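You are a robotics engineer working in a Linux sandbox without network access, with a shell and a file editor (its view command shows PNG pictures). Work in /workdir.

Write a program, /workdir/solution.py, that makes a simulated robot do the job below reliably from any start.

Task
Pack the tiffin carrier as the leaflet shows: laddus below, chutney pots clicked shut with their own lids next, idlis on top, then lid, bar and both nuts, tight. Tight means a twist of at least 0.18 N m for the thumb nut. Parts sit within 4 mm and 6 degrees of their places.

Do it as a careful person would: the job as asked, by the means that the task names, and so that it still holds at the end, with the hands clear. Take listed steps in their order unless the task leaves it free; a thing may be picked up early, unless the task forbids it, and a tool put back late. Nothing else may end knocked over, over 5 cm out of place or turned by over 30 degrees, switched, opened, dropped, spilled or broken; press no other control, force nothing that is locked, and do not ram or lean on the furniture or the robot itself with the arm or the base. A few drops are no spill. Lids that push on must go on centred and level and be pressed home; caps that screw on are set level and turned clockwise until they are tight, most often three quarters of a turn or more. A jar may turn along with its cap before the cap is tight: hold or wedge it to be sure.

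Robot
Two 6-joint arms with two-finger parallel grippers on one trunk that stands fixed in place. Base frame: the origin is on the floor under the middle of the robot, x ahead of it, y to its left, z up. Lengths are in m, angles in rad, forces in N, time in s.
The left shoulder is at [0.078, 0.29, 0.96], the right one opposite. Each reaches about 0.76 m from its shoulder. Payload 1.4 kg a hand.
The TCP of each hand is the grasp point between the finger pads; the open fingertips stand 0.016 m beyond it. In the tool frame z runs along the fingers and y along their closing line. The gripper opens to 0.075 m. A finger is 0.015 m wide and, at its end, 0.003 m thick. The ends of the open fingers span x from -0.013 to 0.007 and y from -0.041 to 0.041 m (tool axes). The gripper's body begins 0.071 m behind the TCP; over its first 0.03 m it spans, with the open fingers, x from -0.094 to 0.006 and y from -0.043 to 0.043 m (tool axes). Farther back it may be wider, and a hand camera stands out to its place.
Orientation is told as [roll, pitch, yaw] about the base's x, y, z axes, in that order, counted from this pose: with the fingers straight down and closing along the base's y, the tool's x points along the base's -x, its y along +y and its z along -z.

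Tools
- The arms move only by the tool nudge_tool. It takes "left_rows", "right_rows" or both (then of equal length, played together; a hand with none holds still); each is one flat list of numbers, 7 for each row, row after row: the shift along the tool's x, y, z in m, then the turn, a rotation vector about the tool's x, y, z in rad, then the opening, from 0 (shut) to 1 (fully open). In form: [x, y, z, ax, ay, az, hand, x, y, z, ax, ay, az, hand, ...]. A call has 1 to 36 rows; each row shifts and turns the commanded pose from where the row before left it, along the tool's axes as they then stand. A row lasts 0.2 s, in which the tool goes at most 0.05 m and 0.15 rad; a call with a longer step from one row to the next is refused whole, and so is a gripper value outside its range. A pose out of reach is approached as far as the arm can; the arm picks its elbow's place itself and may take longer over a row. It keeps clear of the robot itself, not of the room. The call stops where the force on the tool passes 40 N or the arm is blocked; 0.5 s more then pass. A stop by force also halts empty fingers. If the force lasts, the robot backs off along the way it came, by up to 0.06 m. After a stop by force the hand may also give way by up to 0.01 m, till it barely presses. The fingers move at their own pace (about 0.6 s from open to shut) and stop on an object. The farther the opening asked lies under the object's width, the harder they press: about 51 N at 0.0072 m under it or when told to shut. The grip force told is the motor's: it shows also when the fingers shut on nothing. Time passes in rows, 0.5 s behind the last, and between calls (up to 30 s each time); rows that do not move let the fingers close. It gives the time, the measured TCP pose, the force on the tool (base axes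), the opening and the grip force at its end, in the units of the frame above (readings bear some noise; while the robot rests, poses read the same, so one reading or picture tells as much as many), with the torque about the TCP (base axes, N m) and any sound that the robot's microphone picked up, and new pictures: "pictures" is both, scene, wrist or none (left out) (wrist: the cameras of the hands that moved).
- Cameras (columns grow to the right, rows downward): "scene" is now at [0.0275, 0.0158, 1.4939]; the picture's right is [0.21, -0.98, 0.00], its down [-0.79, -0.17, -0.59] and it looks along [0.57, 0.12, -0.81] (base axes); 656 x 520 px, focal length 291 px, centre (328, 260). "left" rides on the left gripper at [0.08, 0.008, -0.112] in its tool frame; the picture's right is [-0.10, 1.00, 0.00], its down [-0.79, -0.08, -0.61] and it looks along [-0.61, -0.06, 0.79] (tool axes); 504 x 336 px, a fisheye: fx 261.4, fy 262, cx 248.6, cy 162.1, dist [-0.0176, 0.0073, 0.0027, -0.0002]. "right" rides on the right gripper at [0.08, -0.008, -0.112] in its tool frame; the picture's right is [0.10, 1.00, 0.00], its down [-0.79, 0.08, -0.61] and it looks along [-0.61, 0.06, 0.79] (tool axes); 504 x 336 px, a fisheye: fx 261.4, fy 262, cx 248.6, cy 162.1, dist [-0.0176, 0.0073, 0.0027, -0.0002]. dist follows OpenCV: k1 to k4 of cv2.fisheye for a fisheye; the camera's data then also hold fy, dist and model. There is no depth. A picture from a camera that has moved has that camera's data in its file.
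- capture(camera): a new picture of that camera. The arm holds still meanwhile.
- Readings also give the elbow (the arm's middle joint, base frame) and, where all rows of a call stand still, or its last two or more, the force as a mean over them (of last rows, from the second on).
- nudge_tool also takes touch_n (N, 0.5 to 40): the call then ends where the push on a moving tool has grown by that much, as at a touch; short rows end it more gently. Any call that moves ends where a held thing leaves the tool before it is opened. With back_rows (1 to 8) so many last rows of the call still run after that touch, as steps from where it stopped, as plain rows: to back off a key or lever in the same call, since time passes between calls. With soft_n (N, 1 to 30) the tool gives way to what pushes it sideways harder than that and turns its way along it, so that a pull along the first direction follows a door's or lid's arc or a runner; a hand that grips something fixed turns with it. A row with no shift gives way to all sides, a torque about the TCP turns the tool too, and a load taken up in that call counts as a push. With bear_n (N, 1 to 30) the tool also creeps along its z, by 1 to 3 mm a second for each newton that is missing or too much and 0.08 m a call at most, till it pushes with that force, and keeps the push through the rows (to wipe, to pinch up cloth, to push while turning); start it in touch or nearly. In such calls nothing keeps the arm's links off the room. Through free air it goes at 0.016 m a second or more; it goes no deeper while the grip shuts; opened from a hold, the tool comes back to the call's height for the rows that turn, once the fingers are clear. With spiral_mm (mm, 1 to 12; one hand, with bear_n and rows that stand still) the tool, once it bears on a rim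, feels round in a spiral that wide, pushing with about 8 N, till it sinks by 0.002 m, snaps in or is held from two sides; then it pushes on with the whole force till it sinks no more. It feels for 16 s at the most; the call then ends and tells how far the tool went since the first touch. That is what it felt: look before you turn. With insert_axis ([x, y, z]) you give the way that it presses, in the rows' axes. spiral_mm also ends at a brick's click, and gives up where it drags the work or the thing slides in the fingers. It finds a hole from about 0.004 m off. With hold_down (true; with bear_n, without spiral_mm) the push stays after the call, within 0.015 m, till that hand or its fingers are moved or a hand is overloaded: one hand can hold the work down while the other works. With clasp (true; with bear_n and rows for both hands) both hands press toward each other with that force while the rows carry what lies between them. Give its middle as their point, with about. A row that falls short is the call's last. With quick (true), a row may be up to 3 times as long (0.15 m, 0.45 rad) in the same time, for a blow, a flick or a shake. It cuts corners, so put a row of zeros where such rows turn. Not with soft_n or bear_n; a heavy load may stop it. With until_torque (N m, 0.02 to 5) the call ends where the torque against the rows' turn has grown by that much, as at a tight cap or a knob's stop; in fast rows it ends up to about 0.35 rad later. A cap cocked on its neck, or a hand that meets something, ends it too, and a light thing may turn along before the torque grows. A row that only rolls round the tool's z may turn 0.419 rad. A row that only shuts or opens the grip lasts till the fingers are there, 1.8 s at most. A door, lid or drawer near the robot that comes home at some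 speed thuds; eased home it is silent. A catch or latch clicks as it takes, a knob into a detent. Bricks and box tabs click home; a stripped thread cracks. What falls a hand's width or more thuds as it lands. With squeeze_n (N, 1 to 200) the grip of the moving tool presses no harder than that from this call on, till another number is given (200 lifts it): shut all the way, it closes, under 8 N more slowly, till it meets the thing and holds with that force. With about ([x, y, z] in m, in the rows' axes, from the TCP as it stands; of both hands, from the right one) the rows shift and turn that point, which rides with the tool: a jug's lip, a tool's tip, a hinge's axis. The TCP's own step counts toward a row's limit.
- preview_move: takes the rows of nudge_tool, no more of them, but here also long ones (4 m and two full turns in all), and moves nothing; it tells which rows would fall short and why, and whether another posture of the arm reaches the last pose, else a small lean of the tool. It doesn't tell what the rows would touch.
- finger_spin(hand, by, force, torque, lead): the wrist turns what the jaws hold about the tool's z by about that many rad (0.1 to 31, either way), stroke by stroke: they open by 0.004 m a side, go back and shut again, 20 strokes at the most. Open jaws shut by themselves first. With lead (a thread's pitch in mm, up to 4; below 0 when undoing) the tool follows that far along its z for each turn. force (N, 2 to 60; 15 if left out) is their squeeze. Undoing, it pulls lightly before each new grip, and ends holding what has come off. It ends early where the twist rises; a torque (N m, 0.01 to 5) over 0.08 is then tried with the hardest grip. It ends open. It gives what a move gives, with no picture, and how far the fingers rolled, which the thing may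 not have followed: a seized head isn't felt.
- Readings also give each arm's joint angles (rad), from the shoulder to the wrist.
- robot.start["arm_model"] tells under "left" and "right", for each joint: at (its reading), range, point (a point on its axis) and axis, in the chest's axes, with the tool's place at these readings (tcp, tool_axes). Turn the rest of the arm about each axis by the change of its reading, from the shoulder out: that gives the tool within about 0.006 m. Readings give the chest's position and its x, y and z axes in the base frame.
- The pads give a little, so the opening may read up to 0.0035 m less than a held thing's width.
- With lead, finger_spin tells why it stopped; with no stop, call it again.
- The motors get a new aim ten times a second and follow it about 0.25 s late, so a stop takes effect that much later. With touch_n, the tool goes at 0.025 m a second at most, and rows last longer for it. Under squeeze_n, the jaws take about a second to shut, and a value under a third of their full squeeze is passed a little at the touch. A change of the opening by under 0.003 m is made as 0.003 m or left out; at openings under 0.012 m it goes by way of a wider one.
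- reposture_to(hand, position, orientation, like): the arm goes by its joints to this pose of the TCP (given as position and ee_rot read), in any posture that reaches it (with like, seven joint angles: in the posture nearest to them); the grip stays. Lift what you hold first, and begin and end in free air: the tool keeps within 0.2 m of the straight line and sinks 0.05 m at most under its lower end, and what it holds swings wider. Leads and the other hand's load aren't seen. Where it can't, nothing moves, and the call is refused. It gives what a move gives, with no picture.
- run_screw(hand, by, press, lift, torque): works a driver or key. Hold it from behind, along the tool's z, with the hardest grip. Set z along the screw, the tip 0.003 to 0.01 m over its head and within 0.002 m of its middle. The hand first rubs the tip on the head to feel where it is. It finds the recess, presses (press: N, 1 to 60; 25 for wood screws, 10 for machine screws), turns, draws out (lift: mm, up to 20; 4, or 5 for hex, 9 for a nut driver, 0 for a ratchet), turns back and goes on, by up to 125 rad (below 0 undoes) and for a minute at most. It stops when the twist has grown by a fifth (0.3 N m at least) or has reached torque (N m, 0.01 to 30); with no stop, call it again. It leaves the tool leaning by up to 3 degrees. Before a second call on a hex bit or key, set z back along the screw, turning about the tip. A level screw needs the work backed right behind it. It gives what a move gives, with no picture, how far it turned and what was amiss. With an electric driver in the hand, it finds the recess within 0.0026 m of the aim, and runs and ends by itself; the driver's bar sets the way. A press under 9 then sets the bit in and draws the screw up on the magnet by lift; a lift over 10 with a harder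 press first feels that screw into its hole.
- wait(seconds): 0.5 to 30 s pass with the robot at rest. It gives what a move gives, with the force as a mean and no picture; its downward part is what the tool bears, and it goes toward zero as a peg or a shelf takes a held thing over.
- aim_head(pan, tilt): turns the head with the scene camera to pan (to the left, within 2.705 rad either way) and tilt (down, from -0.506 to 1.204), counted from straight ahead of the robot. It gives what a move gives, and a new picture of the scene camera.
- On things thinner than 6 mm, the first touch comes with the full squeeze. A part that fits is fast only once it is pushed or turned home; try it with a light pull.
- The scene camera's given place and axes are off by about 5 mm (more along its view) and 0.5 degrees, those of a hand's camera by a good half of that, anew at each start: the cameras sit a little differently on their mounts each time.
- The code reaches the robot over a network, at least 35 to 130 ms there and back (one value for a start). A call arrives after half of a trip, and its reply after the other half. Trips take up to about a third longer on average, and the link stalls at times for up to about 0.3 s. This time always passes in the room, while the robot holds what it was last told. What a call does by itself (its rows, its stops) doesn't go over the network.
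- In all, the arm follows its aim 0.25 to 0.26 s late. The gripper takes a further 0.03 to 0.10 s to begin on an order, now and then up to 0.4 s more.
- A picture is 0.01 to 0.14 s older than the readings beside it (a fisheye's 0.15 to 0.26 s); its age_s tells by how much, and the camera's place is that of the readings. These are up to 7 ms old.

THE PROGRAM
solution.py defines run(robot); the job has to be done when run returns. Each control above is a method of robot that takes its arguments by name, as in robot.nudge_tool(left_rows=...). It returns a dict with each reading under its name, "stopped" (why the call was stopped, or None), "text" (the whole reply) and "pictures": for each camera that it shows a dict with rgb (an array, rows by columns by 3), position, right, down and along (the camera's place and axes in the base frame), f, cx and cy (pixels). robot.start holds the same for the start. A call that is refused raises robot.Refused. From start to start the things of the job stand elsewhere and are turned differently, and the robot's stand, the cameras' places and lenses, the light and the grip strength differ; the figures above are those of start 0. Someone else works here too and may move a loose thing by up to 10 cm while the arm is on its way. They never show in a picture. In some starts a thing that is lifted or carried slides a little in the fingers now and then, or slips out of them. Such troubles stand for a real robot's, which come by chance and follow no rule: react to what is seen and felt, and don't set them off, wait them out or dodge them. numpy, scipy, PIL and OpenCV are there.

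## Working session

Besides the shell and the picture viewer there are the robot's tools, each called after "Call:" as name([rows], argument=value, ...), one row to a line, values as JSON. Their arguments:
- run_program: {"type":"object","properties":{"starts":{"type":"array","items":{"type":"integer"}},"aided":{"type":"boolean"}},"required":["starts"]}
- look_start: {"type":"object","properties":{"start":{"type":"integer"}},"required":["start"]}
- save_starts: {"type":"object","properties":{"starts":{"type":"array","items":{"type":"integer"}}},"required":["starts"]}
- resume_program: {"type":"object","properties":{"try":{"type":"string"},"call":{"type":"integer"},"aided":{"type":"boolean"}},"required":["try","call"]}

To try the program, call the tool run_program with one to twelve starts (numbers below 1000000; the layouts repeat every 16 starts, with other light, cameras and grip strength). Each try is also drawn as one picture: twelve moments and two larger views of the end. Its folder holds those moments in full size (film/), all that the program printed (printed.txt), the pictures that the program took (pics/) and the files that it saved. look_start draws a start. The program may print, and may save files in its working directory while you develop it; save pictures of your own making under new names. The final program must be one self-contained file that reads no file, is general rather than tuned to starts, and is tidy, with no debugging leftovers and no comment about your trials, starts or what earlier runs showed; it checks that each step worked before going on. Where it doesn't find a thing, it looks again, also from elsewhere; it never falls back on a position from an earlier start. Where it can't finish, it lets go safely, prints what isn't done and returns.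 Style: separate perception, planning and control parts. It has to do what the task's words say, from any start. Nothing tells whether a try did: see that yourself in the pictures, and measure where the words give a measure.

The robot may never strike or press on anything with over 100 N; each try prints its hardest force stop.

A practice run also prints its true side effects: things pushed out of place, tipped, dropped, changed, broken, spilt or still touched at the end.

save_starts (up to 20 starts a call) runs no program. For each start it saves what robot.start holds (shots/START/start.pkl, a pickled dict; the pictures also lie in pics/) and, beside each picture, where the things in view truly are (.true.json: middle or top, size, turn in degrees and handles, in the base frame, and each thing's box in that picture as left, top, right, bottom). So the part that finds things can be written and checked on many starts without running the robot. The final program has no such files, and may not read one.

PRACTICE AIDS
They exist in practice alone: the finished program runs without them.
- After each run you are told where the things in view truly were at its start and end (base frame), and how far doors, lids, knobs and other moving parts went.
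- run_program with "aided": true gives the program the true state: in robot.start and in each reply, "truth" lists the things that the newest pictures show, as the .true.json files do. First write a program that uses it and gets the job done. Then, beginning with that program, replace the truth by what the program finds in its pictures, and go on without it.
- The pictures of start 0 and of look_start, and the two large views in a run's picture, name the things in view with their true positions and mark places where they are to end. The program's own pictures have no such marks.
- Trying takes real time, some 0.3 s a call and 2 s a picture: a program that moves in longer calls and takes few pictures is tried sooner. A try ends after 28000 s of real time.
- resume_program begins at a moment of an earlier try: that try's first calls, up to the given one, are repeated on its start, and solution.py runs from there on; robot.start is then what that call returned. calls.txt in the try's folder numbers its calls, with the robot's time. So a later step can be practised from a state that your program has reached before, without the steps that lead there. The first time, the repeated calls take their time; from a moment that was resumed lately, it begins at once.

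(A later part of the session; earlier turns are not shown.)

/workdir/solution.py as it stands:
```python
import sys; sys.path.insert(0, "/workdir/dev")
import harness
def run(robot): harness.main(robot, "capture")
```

```bash
cd /workdir && ls -la . src dev && wc -l src/*.py dev/*.py && cat build.sh
```

```text
.:
total 48
drwxr-xr-x  8 agent agent 4096 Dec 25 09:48 .
drwxr-xr-x 22 root  root  4096 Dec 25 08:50 ..
-rwxr-xr-x  1 agent agent  432 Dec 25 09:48 build.sh
drwxr-xr-x  3 agent agent 4096 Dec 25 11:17 dev
drwxr-xr-x  2 agent agent 4096 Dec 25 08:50 pics
drwxr-xr-x 22 agent agent 4096 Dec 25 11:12 runs
drwxr-xr-x 18 agent agent 4096 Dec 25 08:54 shots
-rw-r--r--  1 agent agent  109 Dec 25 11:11 solution.py
drwxr-xr-x  2 agent agent 4096 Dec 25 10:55 src
drwxr-xr-x  3 agent agent 4096 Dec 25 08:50 start0

dev:
total 151928
drwxr-xr-x 3 agent agent      4096 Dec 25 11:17 .
drwxr-xr-x 8 agent agent      4096 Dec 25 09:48 ..
drwxr-xr-x 2 agent agent      4096 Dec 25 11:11 __pycache__
-rw-r--r-- 1 agent agent     90486 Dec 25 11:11 allcode.py
-rw-r--r-- 1 agent agent      2063 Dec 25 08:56 base0.py
-rw-r--r-- 1 agent agent      4114 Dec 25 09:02 base1.py
-rw-r--r-- 1 agent agent      2480 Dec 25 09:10 base2.py
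-rw-r--r-- 1 agent agent 152022817 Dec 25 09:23 c2.pkl
-rw-r--r-- 1 agent agent      5430 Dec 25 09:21 cal1.py
-rw-r--r-- 1 agent agent      2417 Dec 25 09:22 cal2.py
-rw-r--r-- 1 agent agent      2273 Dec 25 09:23 cal3.py
-rw-r--r-- 1 agent agent      1193 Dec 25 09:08 cam0.py
-rw-r--r-- 1 agent agent      1021 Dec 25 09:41 col.py
-rw-r--r-- 1 agent agent      4985 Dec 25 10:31 dims.py
-rw-r--r-- 1 agent agent      5856 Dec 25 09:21 edge0.py
-rw-r--r-- 1 agent agent      1341 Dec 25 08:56 ex1.py
-rw-r--r-- 1 agent agent      2602 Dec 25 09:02 ex2.py
-rw-r--r-- 1 agent agent      2296 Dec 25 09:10 ex3.py
-rw-r--r-- 1 agent agent      1145 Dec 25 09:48 fake.py
-rw-r--r-- 1 agent agent      4688 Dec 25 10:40 feas.py
-rw-r--r-- 1 agent agent      1799 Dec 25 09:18 fing.py
-rw-r--r-- 1 agent agent      1479 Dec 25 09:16 handview.py
-rw-r--r-- 1 agent agent      4813 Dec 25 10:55 harness.py
-rw-r--r-- 1 agent agent      1537 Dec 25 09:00 kin0.py
-rw-r--r-- 1 agent agent       636 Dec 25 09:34 lay.py
-rw-r--r-- 1 agent agent      2013 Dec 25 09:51 lib.py
-rw-r--r-- 1 agent agent       812 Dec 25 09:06 mont.py
-rw-r--r-- 1 agent agent       534 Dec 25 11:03 ov.py
-rw-r--r-- 1 agent agent      1390 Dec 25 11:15 oz.py
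-rw-r--r-- 1 agent agent      2180 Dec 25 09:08 pnp1.py
-rw-r--r-- 1 agent agent      1176 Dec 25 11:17 q.py
-rw-r--r-- 1 agent agent       910 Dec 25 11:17 q2.py
-rw-r--r-- 1 agent agent       875 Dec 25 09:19 rect.py
-rw-r--r-- 1 agent agent      1362 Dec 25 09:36 stiff.py
-rw-r--r-- 1 agent agent      2515 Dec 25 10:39 synth.py
-rw-r--r-- 1 agent agent      2014 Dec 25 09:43 t1.py
-rw-r--r-- 1 agent agent      2542 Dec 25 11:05 trial.py
-rw-r--r-- 1 agent agent    846461 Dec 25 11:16 v.png
-rw-r--r-- 1 agent agent   2430170 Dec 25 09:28 v1.png
-rw-r--r-- 1 agent agent       794 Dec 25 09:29 zoom.py

src:
total 108
drwxr-xr-x 2 agent agent  4096 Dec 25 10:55 .
drwxr-xr-x 8 agent agent  4096 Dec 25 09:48 ..
-rw-r--r-- 1 agent agent  4080 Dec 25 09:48 a_geometry.py
-rw-r--r-- 1 agent agent 10458 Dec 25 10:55 b_arm.py
-rw-r--r-- 1 agent agent 11574 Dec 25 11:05 c_parts.py
-rw-r--r-- 1 agent agent 12145 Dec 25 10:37 d_picture.py
-rw-r--r-- 1 agent agent 17488 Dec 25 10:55 e_world.py
-rw-r--r-- 1 agent agent 14538 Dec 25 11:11 f_plan.py
-rw-r--r-- 1 agent agent 11695 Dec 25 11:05 g_control.py
-rw-r--r-- 1 agent agent  5525 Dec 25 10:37 h_job.py
-rw-r--r-- 1 agent agent  2983 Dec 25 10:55 i_steps.py
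   159 src/a_geometry.py
   213 src/b_arm.py
   289 src/c_parts.py
   221 src/d_picture.py
   361 src/e_world.py
   263 src/f_plan.py
   247 src/g_control.py
   116 src/h_job.py
    64 src/i_steps.py
  1933 dev/allcode.py
    41 dev/base0.py
    74 dev/base1.py
    45 dev/base2.py
    86 dev/cal1.py
    34 dev/cal2.py
    33 dev/cal3.py
    22 dev/cam0.py
    17 dev/col.py
    76 dev/dims.py
    80 dev/edge0.py
    29 dev/ex1.py
    51 dev/ex2.py
    45 dev/ex3.py
    22 dev/fake.py
    60 dev/feas.py
    22 dev/fing.py
    21 dev/handview.py
    68 dev/harness.py
    31 dev/kin0.py
     8 dev/lay.py
    31 dev/lib.py
    16 dev/mont.py
     9 dev/ov.py
    20 dev/oz.py
    39 dev/pnp1.py
    16 dev/q.py
     8 dev/q2.py
    15 dev/rect.py
    16 dev/stiff.py
    33 dev/synth.py
    31 dev/t1.py
    39 dev/trial.py
    12 dev/zoom.py
  5016 total
#!/bin/sh
# dev build: ./build.sh dev NAME  (NAME = function in dev/trial.py) ; final: ./build.sh
cd /workdir
cat src/[a-z]_*.py > dev/allcode.py
if [ "$1" = dev ]; then
printf 'import sys; sys.path.insert(0, "/workdir/dev")\nimport harness\ndef run(robot): harness.main(robot, "%s")\n' "$2" > solution.py
else cp dev/allcode.py solution.py; fi
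python3 -m pyflakes dev/allcode.py 2>/dev/null || python3 -m py_compile dev/allcode.py
```

```bash
cd /workdir && cat src/a_geometry.py src/b_arm.py src/c_parts.py
```

```text
import cv2
import numpy as np
from scipy import ndimage
from scipy.spatial.transform import Rotation


class Setback(Exception):
    """Something did not go as planned; the step may be tried again."""


class Stopped(Setback):
    """The robot ended a move early."""


# =====================================================================================
# Geometry helpers. A pose is a 4 x 4 matrix; lengths are in m, angles in rad.
# =====================================================================================

EX, EY, EZ = np.eye(3)
FINGERS_DOWN = np.diag([-1.0, 1.0, -1.0])


def unit(v):
    v = np.asarray(v, float)
    return v / (np.linalg.norm(v, axis=-1, keepdims=True) + 1e-12)


def wrap(angle, period=2 * np.pi):
    return (angle + period / 2) % period - period / 2


def heading(angle):
    angle = np.asarray(angle, float)
    return np.stack([np.cos(angle), np.sin(angle), np.zeros_like(angle)], -1)


def bearing(v):
    return float(np.arctan2(v[1], v[0]))


def skew(v):
    return np.array([[0.0, -v[2], v[1]], [v[2], 0.0, -v[0]], [-v[1], v[0], 0.0]])


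def turn(vector):
    """Rotation matrix of a rotation vector."""
    return cv2.Rodrigues(np.asarray(vector, float).reshape(3, 1))[0]


def turn_vector(R):
    """Rotation vector of a rotation matrix."""
    s = np.array([R[2, 1] - R[1, 2], R[0, 2] - R[2, 0], R[1, 0] - R[0, 1]]) / 2
    sine, cosine = np.linalg.norm(s), (R[0, 0] + R[1, 1] + R[2, 2] - 1) / 2
    if cosine < -0.9:
        return Rotation.from_matrix(R).as_rotvec()
    return s * (np.arctan2(sine, cosine) / sine) if sine > 1e-9 else s


def orthonormal(M):
    U, _, V = np.linalg.svd(M)
    return U @ V


def pose(R=None, p=None):
    T = np.eye(4)
    if R is not None:
        T[:3, :3] = R
    if p is not None:
        T[:3, 3] = p
    return T


def flat_pose(x, y, z, yaw=0.0):
    return pose(turn(EZ * yaw), (x, y, z))


def inverse(T):
    return pose(T[:3, :3].T, -T[:3, :3].T @ T[:3, 3])


def apply(T, points):
    return np.asarray(points, float) @ T[:3, :3].T + T[:3, 3]


def shifted(T, by):
    return pose(T[:3, :3], T[:3, 3] + by)


def yaw_of(T):
    return bearing(T[:3, 0])


def lean_of(T):
    return float(np.arccos(np.clip(T[2, 2], -1, 1)))


def small_move(x):
    """Pose of a small move, given as shift and rotation vector."""
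    return pose(turn(x[3:6]), x[:3])


def move_of(T):
    return np.r_[T[:3, 3], turn_vector(T[:3, :3])]


def adjoint(T):
    """Carries a small move from the frame T into its parent frame."""
    A = np.zeros((6, 6))
    A[:3, :3] = A[3:, 3:] = T[:3, :3]
    A[:3, 3:] = skew(T[:3, 3]) @ T[:3, :3]
    return A


def blend(A, B, t):
    return pose(A[:3, :3] @ turn(t * turn_vector(A[:3, :3].T @ B[:3, :3])), A[:3, 3] + t * (B[:3, 3] - A[:3, 3]))


def gap(A, B):
    """Distance and angle between two poses."""
    return (float(np.linalg.norm(A[:3, 3] - B[:3, 3])),
            float(np.linalg.norm(turn_vector(A[:3, :3].T @ B[:3, :3]))))


def turned_about(T, point, vector):
    R = turn(vector)
    return pose(R, point - R @ point) @ T


def about(axis, angles):
    """Stack of rotations about one of the coordinate axes."""
    angles = np.asarray(angles, float)
    R = np.zeros(angles.shape + (3, 3))
    i, j = (axis + 1) % 3, (axis + 2) % 3
    R[..., axis, axis] = 1
    R[..., i, i] = R[..., j, j] = np.cos(angles)
    R[..., j, i] = np.sin(angles)
    R[..., i, j] = -R[..., j, i]
    return R


def hand_pose(c):
    """Hand poses from rows of x, y, z, roll, pitch, yaw; at zero angles the fingers point down."""
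    c = np.asarray(c, float)
    T = np.zeros(c.shape[:-1] + (4, 4))
    T[..., :3, :3] = about(2, c[..., 5]) @ about(1, c[..., 4]) @ about(0, c[..., 3]) @ FINGERS_DOWN
    T[..., :3, 3] = c[..., :3]
    T[..., 3, 3] = 1
    return T


def hand_coordinates(T):
    return np.r_[T[:3, 3], Rotation.from_matrix(T[:3, :3] @ FINGERS_DOWN).as_euler("xyz")]


def grid(*axes):
    """All combinations of the given values, one in each row."""
    return np.stack(np.meshgrid(*axes, indexing="ij"), -1).reshape(-1, len(axes)).astype(float)


# =====================================================================================
# Arm model: ideal kinematics, and the errors that lie between readings and real hand.
# =====================================================================================

JOINT_SLOTS = [0, 1, 3, 4, 5, 6]
MAX_OPENING = 0.075
FULL_SQUEEZE, LIGHT_SQUEEZE, SOFT_SQUEEZE = 200, 12, 3
FINGERTIP = np.array([[0.007, 0.0, 0.016], [-0.008, 0.0, 0.016]])


def read_pose(reply, hand):
    return hand_pose([*reply[hand + "_position"], *reply[hand + "_ee_rot"]])


def camera_pose(shot):
    axes = np.array([shot["right"], shot["down"], shot["along"]], float).T
    return pose(orthonormal(axes), shot["position"])


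def finger_spheres():
    """Spheres (x, y, z, radius) that fill the finger on the tool's +y side when it is shut."""
    spheres = []
    for z in (14.5, 11, 7, 3, -2, -7, -12, -18, -25, -33, -42, -54):
        r = np.interp(z, (-65, -50, -12, 16), (11, 10.5, 3, 1.5))
        back = np.interp(z, (-45, -32, 16), (-88, -55, -8)) + 1.2 * r
        count = int((7.5 - r - back) / max(5, 1.3 * r)) + 2
        spheres += [(x, r, z, r) for x in np.linspace(back, 7.5 - r, count)]
    spheres += [(x, 17, -60, 5) for x in np.linspace(-84, 4, 12)]
    return np.array(spheres) / 1000


FINGER = finger_spheres()
PALM = np.vstack([grid(np.linspace(-78, -10, 5), np.linspace(-29, 29, 4), [-82], [17]),
                  grid(np.linspace(-88, 0, 12), [-39, 39], [-72, -94], [6]),
                  grid([-88, 0], np.linspace(-32, 32, 9), [-72, -94], [6]),
                  grid([-44], [0], [-110, -130, -150], [31])]) / 1000
CAMERA_BOOM = np.vstack([grid(np.linspace(-10, 65, 7), [0], [-126], [10]), [[85, 0, -122, 23]]]) / 1000


def hand_spheres(opening):
    """The gripper and its camera, in the tool frame."""
    finger = FINGER + [0, opening / 2, 0, 0]
    return np.vstack([finger, finger * [1, -1, 1, 1], PALM, CAMERA_BOOM])


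def carried(T, spheres):
    """Spheres after a move by a pose, or by each of a stack of poses."""
    centres = spheres[:, :3] @ np.swapaxes(T[..., :3, :3], -1, -2) + T[..., None, :3, 3]
    return np.concatenate([centres, np.broadcast_to(spheres[:, 3:], centres.shape[:-1] + (1,))], -1)


class Kinematics:
    """Closed-form kinematics of a yaw-pitch-pitch-pitch-yaw-roll arm; works on stacks."""

    def __init__(self, start, hand):
        model = start["arm_model"][hand]
        chest = np.array(start["chest position"], float)
        points = np.array(model["point"])[JOINT_SLOTS] + chest
        axes = unit(np.array(model["axis"])[JOINT_SLOTS])
        tool = pose(orthonormal(np.array(model["tool_axes"]).T), np.array(model["tcp"]) + chest)
        self.limits = np.array(model["range"])[JOINT_SLOTS]
        self.shoulder = np.r_[points[0, :2], points[1, 2]]
        wrist = points[4] + axes[4] * ((points[5] - points[4]) @ axes[4])
        self.links = [np.linalg.norm(b - a) for a, b in
                      zip([self.shoulder, *points[1:4]], [*points[1:4], wrist])]
        self.wrist = apply(inverse(tool), wrist) * [1, 0, 1]
        self.sign, self.zero = np.ones(6), np.zeros(6)
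        ideal = self.solve(tool)
        self.sign = np.sign((self.chain(ideal)[2] * axes).sum(1))
        self.zero = ideal - self.sign * np.array(model["at"])[JOINT_SLOTS]

    def chain(self, q):
        """Tool pose, and a point and the direction of each joint's axis."""
        c = np.asarray(q) * self.sign + self.zero
        swing = about(2, c[..., 0])
        upper, fore, wrist = (swing @ about(1, c[..., 1:k].sum(-1)) for k in (2, 3, 4))
        p1 = self.shoulder + self.links[0] * swing[..., 0]
        p2 = p1 + self.links[1] * upper[..., 2]
        p3 = p2 + self.links[2] * fore[..., 0]
        p4 = p3 - self.links[3] * wrist[..., 2]
        R = wrist @ about(0, c[..., 4]) @ about(2, c[..., 5])
        T = np.zeros(c.shape[:-1] + (4, 4))
        T[..., :3, :3] = R @ FINGERS_DOWN
        T[..., :3, 3] = p4 - T[..., :3, :3] @ self.wrist
        T[..., 3, 3] = 1
        points = np.stack([0 * p1 + self.shoulder, p1, p2, p3, p4, p4], -2)
        axes = np.stack([swing[..., 2]] + [swing[..., 1]] * 3 + [wrist[..., 0], R[..., 2]], -2)
        return T, points, axes * self.sign[:, None]

    def tool(self, q):
        return self.chain(q)[0]

    def solve(self, T):
        """Joint angles for a tool pose; NaN where it is out of reach."""
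        w = T[..., :3, 3] + T[..., :3, :3] @ self.wrist - self.shoulder
        c0 = np.arctan2(w[..., 1], w[..., 0])
        M = about(2, -c0) @ T[..., :3, :3] @ FINGERS_DOWN
        c4 = np.arcsin(np.clip(-M[..., 1, 2], -1, 1))
        c5 = np.arctan2(M[..., 1, 0], M[..., 1, 1])
        pitch = np.arctan2(M[..., 0, 2], M[..., 2, 2])
        ahead = np.hypot(w[..., 0], w[..., 1]) - self.links[0] + self.links[3] * np.sin(pitch)
        up = w[..., 2] + self.links[3] * np.cos(pitch)
        a, b, d = self.links[1], self.links[2], np.hypot(ahead, up)
        with np.errstate(invalid="ignore"):
            c1 = np.arctan2(ahead, up) - np.arccos((a * a + d * d - b * b) / (2 * a * d))
        fore = np.arctan2(a * np.cos(c1) - up, ahead - a * np.sin(c1))
        c = np.stack([c0, c1, fore - c1, pitch - fore, c4, c5], -1)
        return (c - self.zero) * self.sign

    def slack(self, q):
        """Least distance of any joint from its end, the stretched elbow included."""
        room = np.minimum(q - self.limits[:, 0], self.limits[:, 1] - q).min(-1)
        bend = q[..., 2] * self.sign[2] + self.zero[2] + np.pi / 2
        return np.nan_to_num(np.minimum(room, (bend - 0.3) / 3), nan=-1.0)

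    def weight_torques(self, q):
        """Rough torque of the links' weight about each joint."""
        T, P, A = self.chain(q)
        hand = T[..., :3, 3] + T[..., :3, :3] @ [-0.04, 0.0, -0.09]
        middles = np.concatenate([(P[..., :5, :] + P[..., 1:, :]) / 2, hand[..., None, :]], -2)
        weights = 9.81 * np.array([0.0, 1.2, 1.0, 0.45, 0.4, 0.9])
        borne = np.triu(np.tile(weights, (6, 1)))
        lever = borne @ middles - borne.sum(1)[:, None] * P
        return (np.cross(lever, -EZ) * A).sum(-1)


class ArmModel:
    """Where the hand and its camera really are, given the readings and learnt errors."""

    OFFSET, BASE, SAG, PLAY, DRIFT, MOUNT = (slice(6 * i, 6 * i + 6) for i in range(6))
    USUAL = np.r_[np.zeros(12), 0.0, 0.0006, 0.0005, 0.005, 0.005, 0.0,
                  0.0025, 0.0, 0.0, 0.0005, 0.002, 0.001, np.zeros(12)]
    DRIFT_SPREAD = np.array([0.0005] * 3 + [0.002] * 3)
    SPREAD = np.r_[0.015, 0.02, 0.02, 0.05, 0.04, 0.05,
                   0.012, 0.008, 0.008, 0.015, 0.025, 0.015,
                   0.0, 0.001, 0.0015, 0.005, 0.005, 0.0,
                   0.0015, 0.0005, 0.0005, 0.001, 0.001, 0.001,
                   DRIFT_SPREAD,
                   0.003, 0.003, 0.003, 0.004, 0.004, 0.004]

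    def __init__(self, start, hand):
        self.hand = hand
        self.kin = Kinematics(start, hand)
        self.errors = self.USUAL.copy()
        self.side = np.zeros(6)
        self.q = np.array(start[hand + "_joint angles"])[JOINT_SLOTS]
        self.read(start)
        self.stated_mount = inverse(read_pose(start, hand)) @ camera_pose(start["pictures"][hand])

    def read(self, reply, way=()):
        """Takes new readings; way lists joint angles that were passed since the last."""
        q = np.array(reply[self.hand + "_joint angles"])[JOINT_SLOTS]
        T, P, A = self.kin.chain(q)
        told = read_pose(reply, self.hand)
        J = np.vstack([np.cross(A, T[:3, 3] - P).T / 1e-4, A.T / 4e-4, np.eye(6) / 8e-4])
        miss = np.r_[(told[:3, 3] - T[:3, 3]) / 1e-4, turn_vector(told[:3, :3] @ T[:3, :3].T) / 4e-4, np.zeros(6)]
        for passed in [*way, q + np.linalg.lstsq(J, miss, rcond=None)[0]]:
            self.side = self.side_after(self.side, passed - self.q)
            self.q = passed
        self.opening = float(reply[self.hand + "_grip_width"])

    def side_after(self, side, step):
        """Which flank of its play each joint lies on (-1 to 1) after a step."""
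        return np.clip(side + step / np.maximum(self.errors[self.PLAY], 0.001), -1, 1)

    def base(self):
        at = pose(p=self.kin.shoulder)
        return at @ small_move(self.errors[self.BASE]) @ inverse(at)

    def bend(self, q, side):
        e = self.errors
        return e[self.OFFSET] + e[self.SAG] * self.kin.weight_torques(q) - e[self.PLAY] * side

    def tool(self, q=None):
        q = self.q if q is None else q
        return self.base() @ self.kin.tool(q + self.bend(q, self.side)) @ small_move(self.errors[self.DRIFT])

    def mount(self):
        return self.stated_mount @ small_move(self.errors[self.MOUNT])

    def camera(self):
        return self.tool() @ self.mount()

    def solve(self, T, side=0.0):
        """Readings at which the real hand is at T."""
        links = self.kin.solve(inverse(self.base()) @ T @ inverse(small_move(self.errors[self.DRIFT])))
        return links - self.bend(links - self.errors[self.OFFSET], side)

    def slack(self, T):
        return self.kin.slack(self.solve(T))

    def link_spheres(self, q):
        """Spheres that fill the arm from its shoulder to its wrist."""
        P = apply(self.base(), self.kin.chain(q + self.errors[self.OFFSET])[1])
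        ahead = unit(np.cross(P[..., 4, :] - P[..., 3, :], np.cross(P[..., 2, :] - P[..., 1, :],
                                                                    P[..., 3, :] - P[..., 2, :])))
        centres = [P[..., j, :] + t * (P[..., j + 1, :] - P[..., j, :]) for j in (1, 2) for t in np.arange(6) / 6]
        centres += [P[..., 3, :], P[..., 4, :], P[..., 4, :] + 0.045 * ahead]
        radii = np.array([0.055] * 7 + [0.045] * 6 + [0.038, 0.032])
        centres = np.stack(centres, -2)
        return np.concatenate([centres, np.broadcast_to(radii[:, None], centres.shape[:-1] + (1,))], -1)

    def spheres(self):
        return np.vstack([carried(self.tool(), hand_spheres(self.opening)), self.link_spheres(self.q)])

    def sensitivity(self):
        """How the real hand moves (base axes) with each of the errors."""
        _, P, A = self.kin.chain(self.q + self.bend(self.q, self.side))
        joints = adjoint(self.base()) @ np.vstack([np.cross(P, A).T, A.T])
        return np.hstack([joints, adjoint(pose(p=self.kin.shoulder)), joints * self.kin.weight_torques(self.q),
                          -joints * self.side, adjoint(self.tool()), np.zeros((6, 6))])


# =====================================================================================
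# The parts. Each has its origin in the middle of its underside and its x along the
# line of the rods. An outline is a list of edges: points, directions along the edge,
# outward directions, and the shade in which the part stands out from what lies behind.
# Its bulk is a list of upright cans: x, y, inner radius, outer radius, bottom, top.
# =====================================================================================

TABLE_Z = 0.74
TRAY_HALF_X, TRAY_HALF_Y, TRAY_RIM, TRAY_FLOOR = 0.160, 0.155, 0.0146, 0.004
ROD_X, ROD_R, ROD_TOP, THREAD_START = 0.0685, 0.0029, 0.181, 0.161
PLATE_R, PLATE_H, LUG_X, LUG_Y = 0.0603, 0.005, 0.079, 0.012
TIN_R, TIN_H, TIN_WALL, TIN_FLOOR, TIN_FOOT, DIVIDER_H = 0.0586, 0.048, 0.002, 0.005, 0.003, 0.017
EAR_R, HOLE_R, EAR_H, TIN_EAR_Z, LID_EAR_Z = 0.0088, 0.0035, 0.003, 0.0446, 0.0061
LID_R, LID_EDGE, KNOB_R, KNOB_TOP = 0.0586, 0.0037, 0.0169, 0.0185
LADDU_R, LADDU_CUP = 0.0172, 0.002
IDLI_R, IDLI_H = 0.0192, 0.023
POT_R, POT_FOOT, POT_H, SEAT_X, SEAT_R, SEAT_H = 0.0215, 0.0207, 0.0266, 0.027, 0.024, 0.009
CAP_R, CAP_H = 0.0244, 0.010
BAR_X, BAR_Y, BAR_TOP, BAR_HOLE_R = 0.0788, 0.0107, 0.016, 0.0036
HANDLE_X, HANDLE_R, HANDLE_Z, STAY_X = 0.021, 0.007, 0.048, 0.024
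NUT_R, NUT_H, BORE_R = 0.0129, 0.014, 0.003
TILTS = np.arange(0.0, 0.95, 0.1)       # how far the fingers may lean away from the arm


def ring(centre, radius, shade, count, arc=(0.0, 2 * np.pi), out=1):
    a = arc[0] + (arc[1] - arc[0]) * (np.arange(count) + 0.5) / count
    return centre + radius * heading(a), heading(a + np.pi / 2), out * heading(a), shade


def line(a, b, out, shade, count):
    a, b = np.asarray(a, float), np.asarray(b, float)
    t = (np.arange(count)[:, None] + 0.5) / count
    return a + t * (b - a), np.tile(unit(b - a), (count, 1)), np.tile(unit(out), (count, 1)), shade


def cylinder_sides(eye, a, b, radius, shade, count):
    """The two straight edges of a cylinder's silhouette."""
    axis = unit(b - a)
    toward = eye - a - axis * ((eye - a) @ axis)
    cosine = min(radius / np.linalg.norm(toward), 1.0)
    outs = [cosine * unit(toward) + s * np.sqrt(1 - cosine ** 2) * np.cross(axis, unit(toward)) for s in (1, -1)]
    return [line(a + radius * out, b + radius * out, out, shade, count) for out in outs]


def rounded(eye, radius, height, shade, count, arc=np.pi):
    """Silhouette of a ball, or of a disc with a round edge, up to an angle either side of its top."""
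    centre = EZ * height / 2
    view = unit(eye - centre)
    side = unit(np.cross(EZ + 0.001 * EX, view))
    a = arc * (2 * np.arange(count)[:, None] + 1 - count) / count
    out = np.cos(a) * np.cross(view, side) + np.sin(a) * side
    for _ in range(3):
        points = centre + (radius - height / 2) * unit(out * [1, 1, 0]) + height / 2 * out
        rays = unit(eye - points)
        out = unit(out - rays * (out * rays).sum(1, keepdims=True))
    return points, np.cross(rays, out), out, shade


def upright_outline(eye, foot, top, height, shade):
    """Silhouette of a squat upright cylinder or cone."""
    a = bearing(eye)
    return [ring(EZ * height, top, shade, 22, (a + 1.7, a + 2 * np.pi - 1.7)),
            ring(EZ * 0.0, foot, shade, 18, (a - 1.35, a + 1.35))]


def ear_edges(z):
    edges = []
    for a in (0.0, np.pi):
        centre = ROD_X * heading(a) + EZ * z
        edges += [ring(centre, EAR_R, "steel", 18, (a - 2.2, a + 2.2)), ring(centre, HOLE_R, "steel", 10, out=-1)]
    return edges


def rim_edges(radius, z):
    return [ring(EZ * z, radius, "steel", 36, (a + 0.2, a + np.pi - 0.2)) for a in (0.0, np.pi)]


def pinches(c, inset, lowest=0.002):
    """Hand poses (rows of coordinates) with the pads on a point, this far from the fingers' ends."""
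    T = hand_pose(c) @ pose(p=[0.4 * inset - 0.0005, 0, inset - FINGERTIP[0, 2]])
    T[:, 2, 3] += np.maximum(lowest - carried(T, np.c_[FINGERTIP, [0, 0]])[..., 2].min(1), 0)
    return T


def upright_pinches(z, inset, lowest=0.002, rolls=(0.0,), step=1):
    return pinches(grid([0], [0], [z], rolls, -TILTS[::step], [0]), inset, lowest)


class Part:
    name = ""
    period = None       # turn after which the part looks the same; None if it is round
    radius = 0.0
    height = 0.0
    face = 0.0          # height at which it shows as a patch of its colour
    colour = "grey"
    weight = 0.0
    width = 0.0         # between the fingers
    squeeze = FULL_SQUEEZE
    spare = 0.014       # by how much the fingers stand wider on their way to it

    def __repr__(self):
        return self.name

    def turns(self):
        """The turns after which it looks the same."""
        return np.array([flat_pose(0, 0, 0, a) for a in np.arange(0, 2 * np.pi - 0.01, self.period or np.pi / 12)])

    def holds(self):
        """Poses of a hand that holds it, but for those turns."""
        raise NotImplementedError

    def fittings(self):
        """Cans inside it that fingers must keep off."""
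        return []

    def outline(self, eye):
        raise NotImplementedError

    def cans(self):
        return [(0, 0, 0, self.radius, 0, self.height)]


class Tray(Part):
    name, period, radius, height, colour = "tray", np.pi, TRAY_HALF_X, TRAY_RIM, "purple"

    def outline(self, eye):
        x, y, z, c = TRAY_HALF_X, TRAY_HALF_Y, TRAY_RIM, 0.025
        return ([line((s * x, c - y, z), (s * x, y - c, z), s * EX, "purple", 24) for s in (1, -1)]
                + [line((c - x, s * y, z), (x - c, s * y, z), s * EY, "purple", 24) for s in (1, -1)])

    def cans(self):
        return []


class Frame(Part):
    name, period, radius, height, face = "frame", np.pi, PLATE_R, PLATE_H, PLATE_H
    width, spare, weight = 2 * ROD_R, 0.024, 4.6

    def holds(self):
        return pinches(grid([ROD_X], [0], [0.145], [0], -TILTS[1::2], np.arange(24) * np.pi / 12), 0.010)

    def outline(self, eye):
        edges = [ring(EZ * PLATE_H, PLATE_R, "steel", 30, (a + 0.3, a + np.pi - 0.3)) for a in (0.0, np.pi)]
        for s in (1, -1):
            near, end, foot = (np.array([s * x, 0, PLATE_H]) for x in (PLATE_R + 0.003, LUG_X, ROD_X))
            edges.append(line(end - 0.009 * EY, end + 0.009 * EY, s * EX, "steel", 5))
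            edges += [line(near + t * LUG_Y * EY, end + t * LUG_Y * EY, t * EY, "steel", 5) for t in (1, -1)]
            thread, tip = (foot + EZ * (z - PLATE_H) for z in (THREAD_START, ROD_TOP))
            edges += cylinder_sides(eye, thread + 0.002 * EZ, tip - 0.002 * EZ, ROD_R, "steel", 8)
            edges.append(ring(tip, 0.7 * ROD_R, "steel", 3, bearing(foot - eye) + np.array([-0.6, 0.6])))
        return edges

    def cans(self):
        return ([(0, 0, 0, PLATE_R, 0, PLATE_H)]
                + [(s * ROD_X, 0, 0, r, 0, z) for s in (1, -1) for r, z in ((LUG_Y, PLATE_H), (ROD_R, ROD_TOP))])


class Tin(Part):
    name, period, radius, height, face = "tin", np.pi, TIN_R, TIN_H, TIN_H
    width, spare, weight, hole = 0.004, 0.014, 0.8, TIN_EAR_Z - EAR_H

    def holds(self):
        a, side, tilt = grid(np.radians(np.arange(60, 121, 10)), [1, -1], TILTS).T
        wall = (TIN_R - TIN_WALL) * heading(a) + EZ * (TIN_H - 0.014)
        return pinches(np.c_[wall, 0 * a, -tilt, a + side * np.pi / 2], 0.006)

    def outline(self, eye):
        return rim_edges(TIN_R, TIN_H) + ear_edges(TIN_EAR_Z)

    def cans(self):
        return ([(0, 0, TIN_R - TIN_WALL, TIN_R, 0, TIN_H), (0, 0, 0, TIN_R, 0, TIN_FLOOR)]
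                + [(s * ROD_X, 0, HOLE_R, EAR_R, TIN_EAR_Z - EAR_H, TIN_EAR_Z) for s in (1, -1)])


class DividedTin(Tin):
    name = "divided tin"

    def fittings(self):
        return [(*xy, 0, 0.0015, 0, DIVIDER_H) for t in np.linspace(-0.054, 0.054, 28) for xy in ((t, 0), (0, t))]


class PotTin(Tin):
    name = "pot tin"


class Lid(Part):
    name, period, radius, height, face = "lid", np.pi, LID_R, KNOB_TOP, LID_EDGE
    width, weight, hole = 2 * KNOB_R, 0.5, LID_EAR_Z - EAR_H

    def holds(self):
        return pinches(grid([0], [0], [0.013], [0], -TILTS, np.arange(12) * np.pi / 12), 0.003, 0.0085)

    def outline(self, eye):
        return rim_edges(LID_R, LID_EDGE) + ear_edges(LID_EAR_Z)

    def cans(self):
        return ([(0, 0, 0, LID_R, 0, LID_EDGE), (0, 0, 0, KNOB_R, 0, KNOB_TOP)]
                + [(s * ROD_X, 0, HOLE_R, EAR_R, LID_EAR_Z - EAR_H, LID_EAR_Z) for s in (1, -1)])


class Laddu(Part):
    name, radius, height, face, colour = "laddu", LADDU_R, 2 * LADDU_R, LADDU_R, "orange"
    width, squeeze = 2 * LADDU_R, SOFT_SQUEEZE

    def holds(self):
        return upright_pinches(LADDU_R, 0.005, rolls=(-0.3, -0.15, 0.0, 0.15, 0.3), step=2)

    def outline(self, eye):
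        return [rounded(eye, LADDU_R, 2 * LADDU_R, "orange", 32)]

    def cans(self):
        return [(0, 0, 0, LADDU_R * r, 0, LADDU_R * (1 + h)) for r, h in ((1, 0.4), (0.85, 0.75), (0.55, 1))]


class Idli(Part):
    name, radius, height, face, colour = "idli", IDLI_R, IDLI_H, IDLI_H / 2, "white"
    width, squeeze = 2 * IDLI_R, SOFT_SQUEEZE

    def holds(self):
        return upright_pinches(IDLI_H / 2, 0.005, rolls=(-0.12, 0.0, 0.12))

    def outline(self, eye):
        return [rounded(eye, IDLI_R, IDLI_H, "pale", 30, 2.3)]

    def cans(self):
        return [(0, 0, 0, IDLI_R, 0, 0.7 * IDLI_H), (0, 0, 0, 0.75 * IDLI_R, 0, IDLI_H)]


class Pot(Part):
    radius, height, face = POT_R, POT_H, POT_H / 2
    width, squeeze, spare = 2 * POT_R, LIGHT_SQUEEZE, 0.012

    def __init__(self, colour):
        self.name, self.colour = colour + " pot", colour

    def holds(self):
        return upright_pinches(POT_H - 0.008, 0.005)

    def outline(self, eye):
        return upright_outline(eye, POT_FOOT, POT_R, POT_H, self.colour)


class Cap(Part):
    radius, height, face = CAP_R, CAP_H, CAP_H / 2
    width, squeeze, spare = 2 * CAP_R, LIGHT_SQUEEZE, 0.011

    def __init__(self, colour):
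        self.name, self.colour = colour + " pot lid", colour

    def holds(self):
        return upright_pinches(0.005, 0.003, 0.0015)

    def outline(self, eye):
        return upright_outline(eye, CAP_R, CAP_R, CAP_H, self.colour)


class Bar(Part):
    name, period, radius, height, face = "bar", np.pi, BAR_Y, BAR_TOP, BAR_TOP
    width, weight, hole = 0.052, 0.5, 0.010

    def holds(self):
        return pinches(grid([0], [0], [HANDLE_Z - 0.004], [0], -TILTS, [np.pi / 2]), 0.008)

    def outline(self, eye):
        x, y, z = BAR_X, BAR_Y, BAR_TOP
        edges = [line((-x, s * y, z), (x, s * y, z), s * EY, "steel", 24) for s in (1, -1)]
        edges += [line((s * x, -y, z), (s * x, y, z), s * EX, "steel", 8) for s in (1, -1)]
        edges += [ring(np.array([s * ROD_X, 0, z]), BAR_HOLE_R, "dark", 10) for s in (1, -1)]
        ends = [np.array([s * 0.8 * HANDLE_X, 0, HANDLE_Z]) for s in (1, -1)]
        return edges + cylinder_sides(eye, *ends, HANDLE_R, "dark", 8)

    def cans(self):
        return ([(x, 0, 0, BAR_Y, 0, BAR_TOP) for x in np.linspace(-ROD_X, ROD_X, 9)]
                + [(x, 0, 0, HANDLE_R, HANDLE_Z - HANDLE_R, HANDLE_Z + HANDLE_R) for x in np.linspace(-0.018, 0.018, 5)])


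class Nut(Part):
    name, radius, height, face, colour = "nut", NUT_R, NUT_H, NUT_H / 2, "black"
    width, hole = 2 * NUT_R, 0.0

    def holds(self):
        return upright_pinches(0.007, 0.003, 0.003)

    def outline(self, eye):
        a = bearing(eye)
        return [ring(EZ * NUT_H, NUT_R, "steel", 22, (a + 1.3, a + 2 * np.pi - 1.3)),
                ring(EZ * NUT_H, BORE_R, "dark", 10), ring(EZ * 0.0, NUT_R, "dark", 10, (a - 1.2, a + 1.2))]
```

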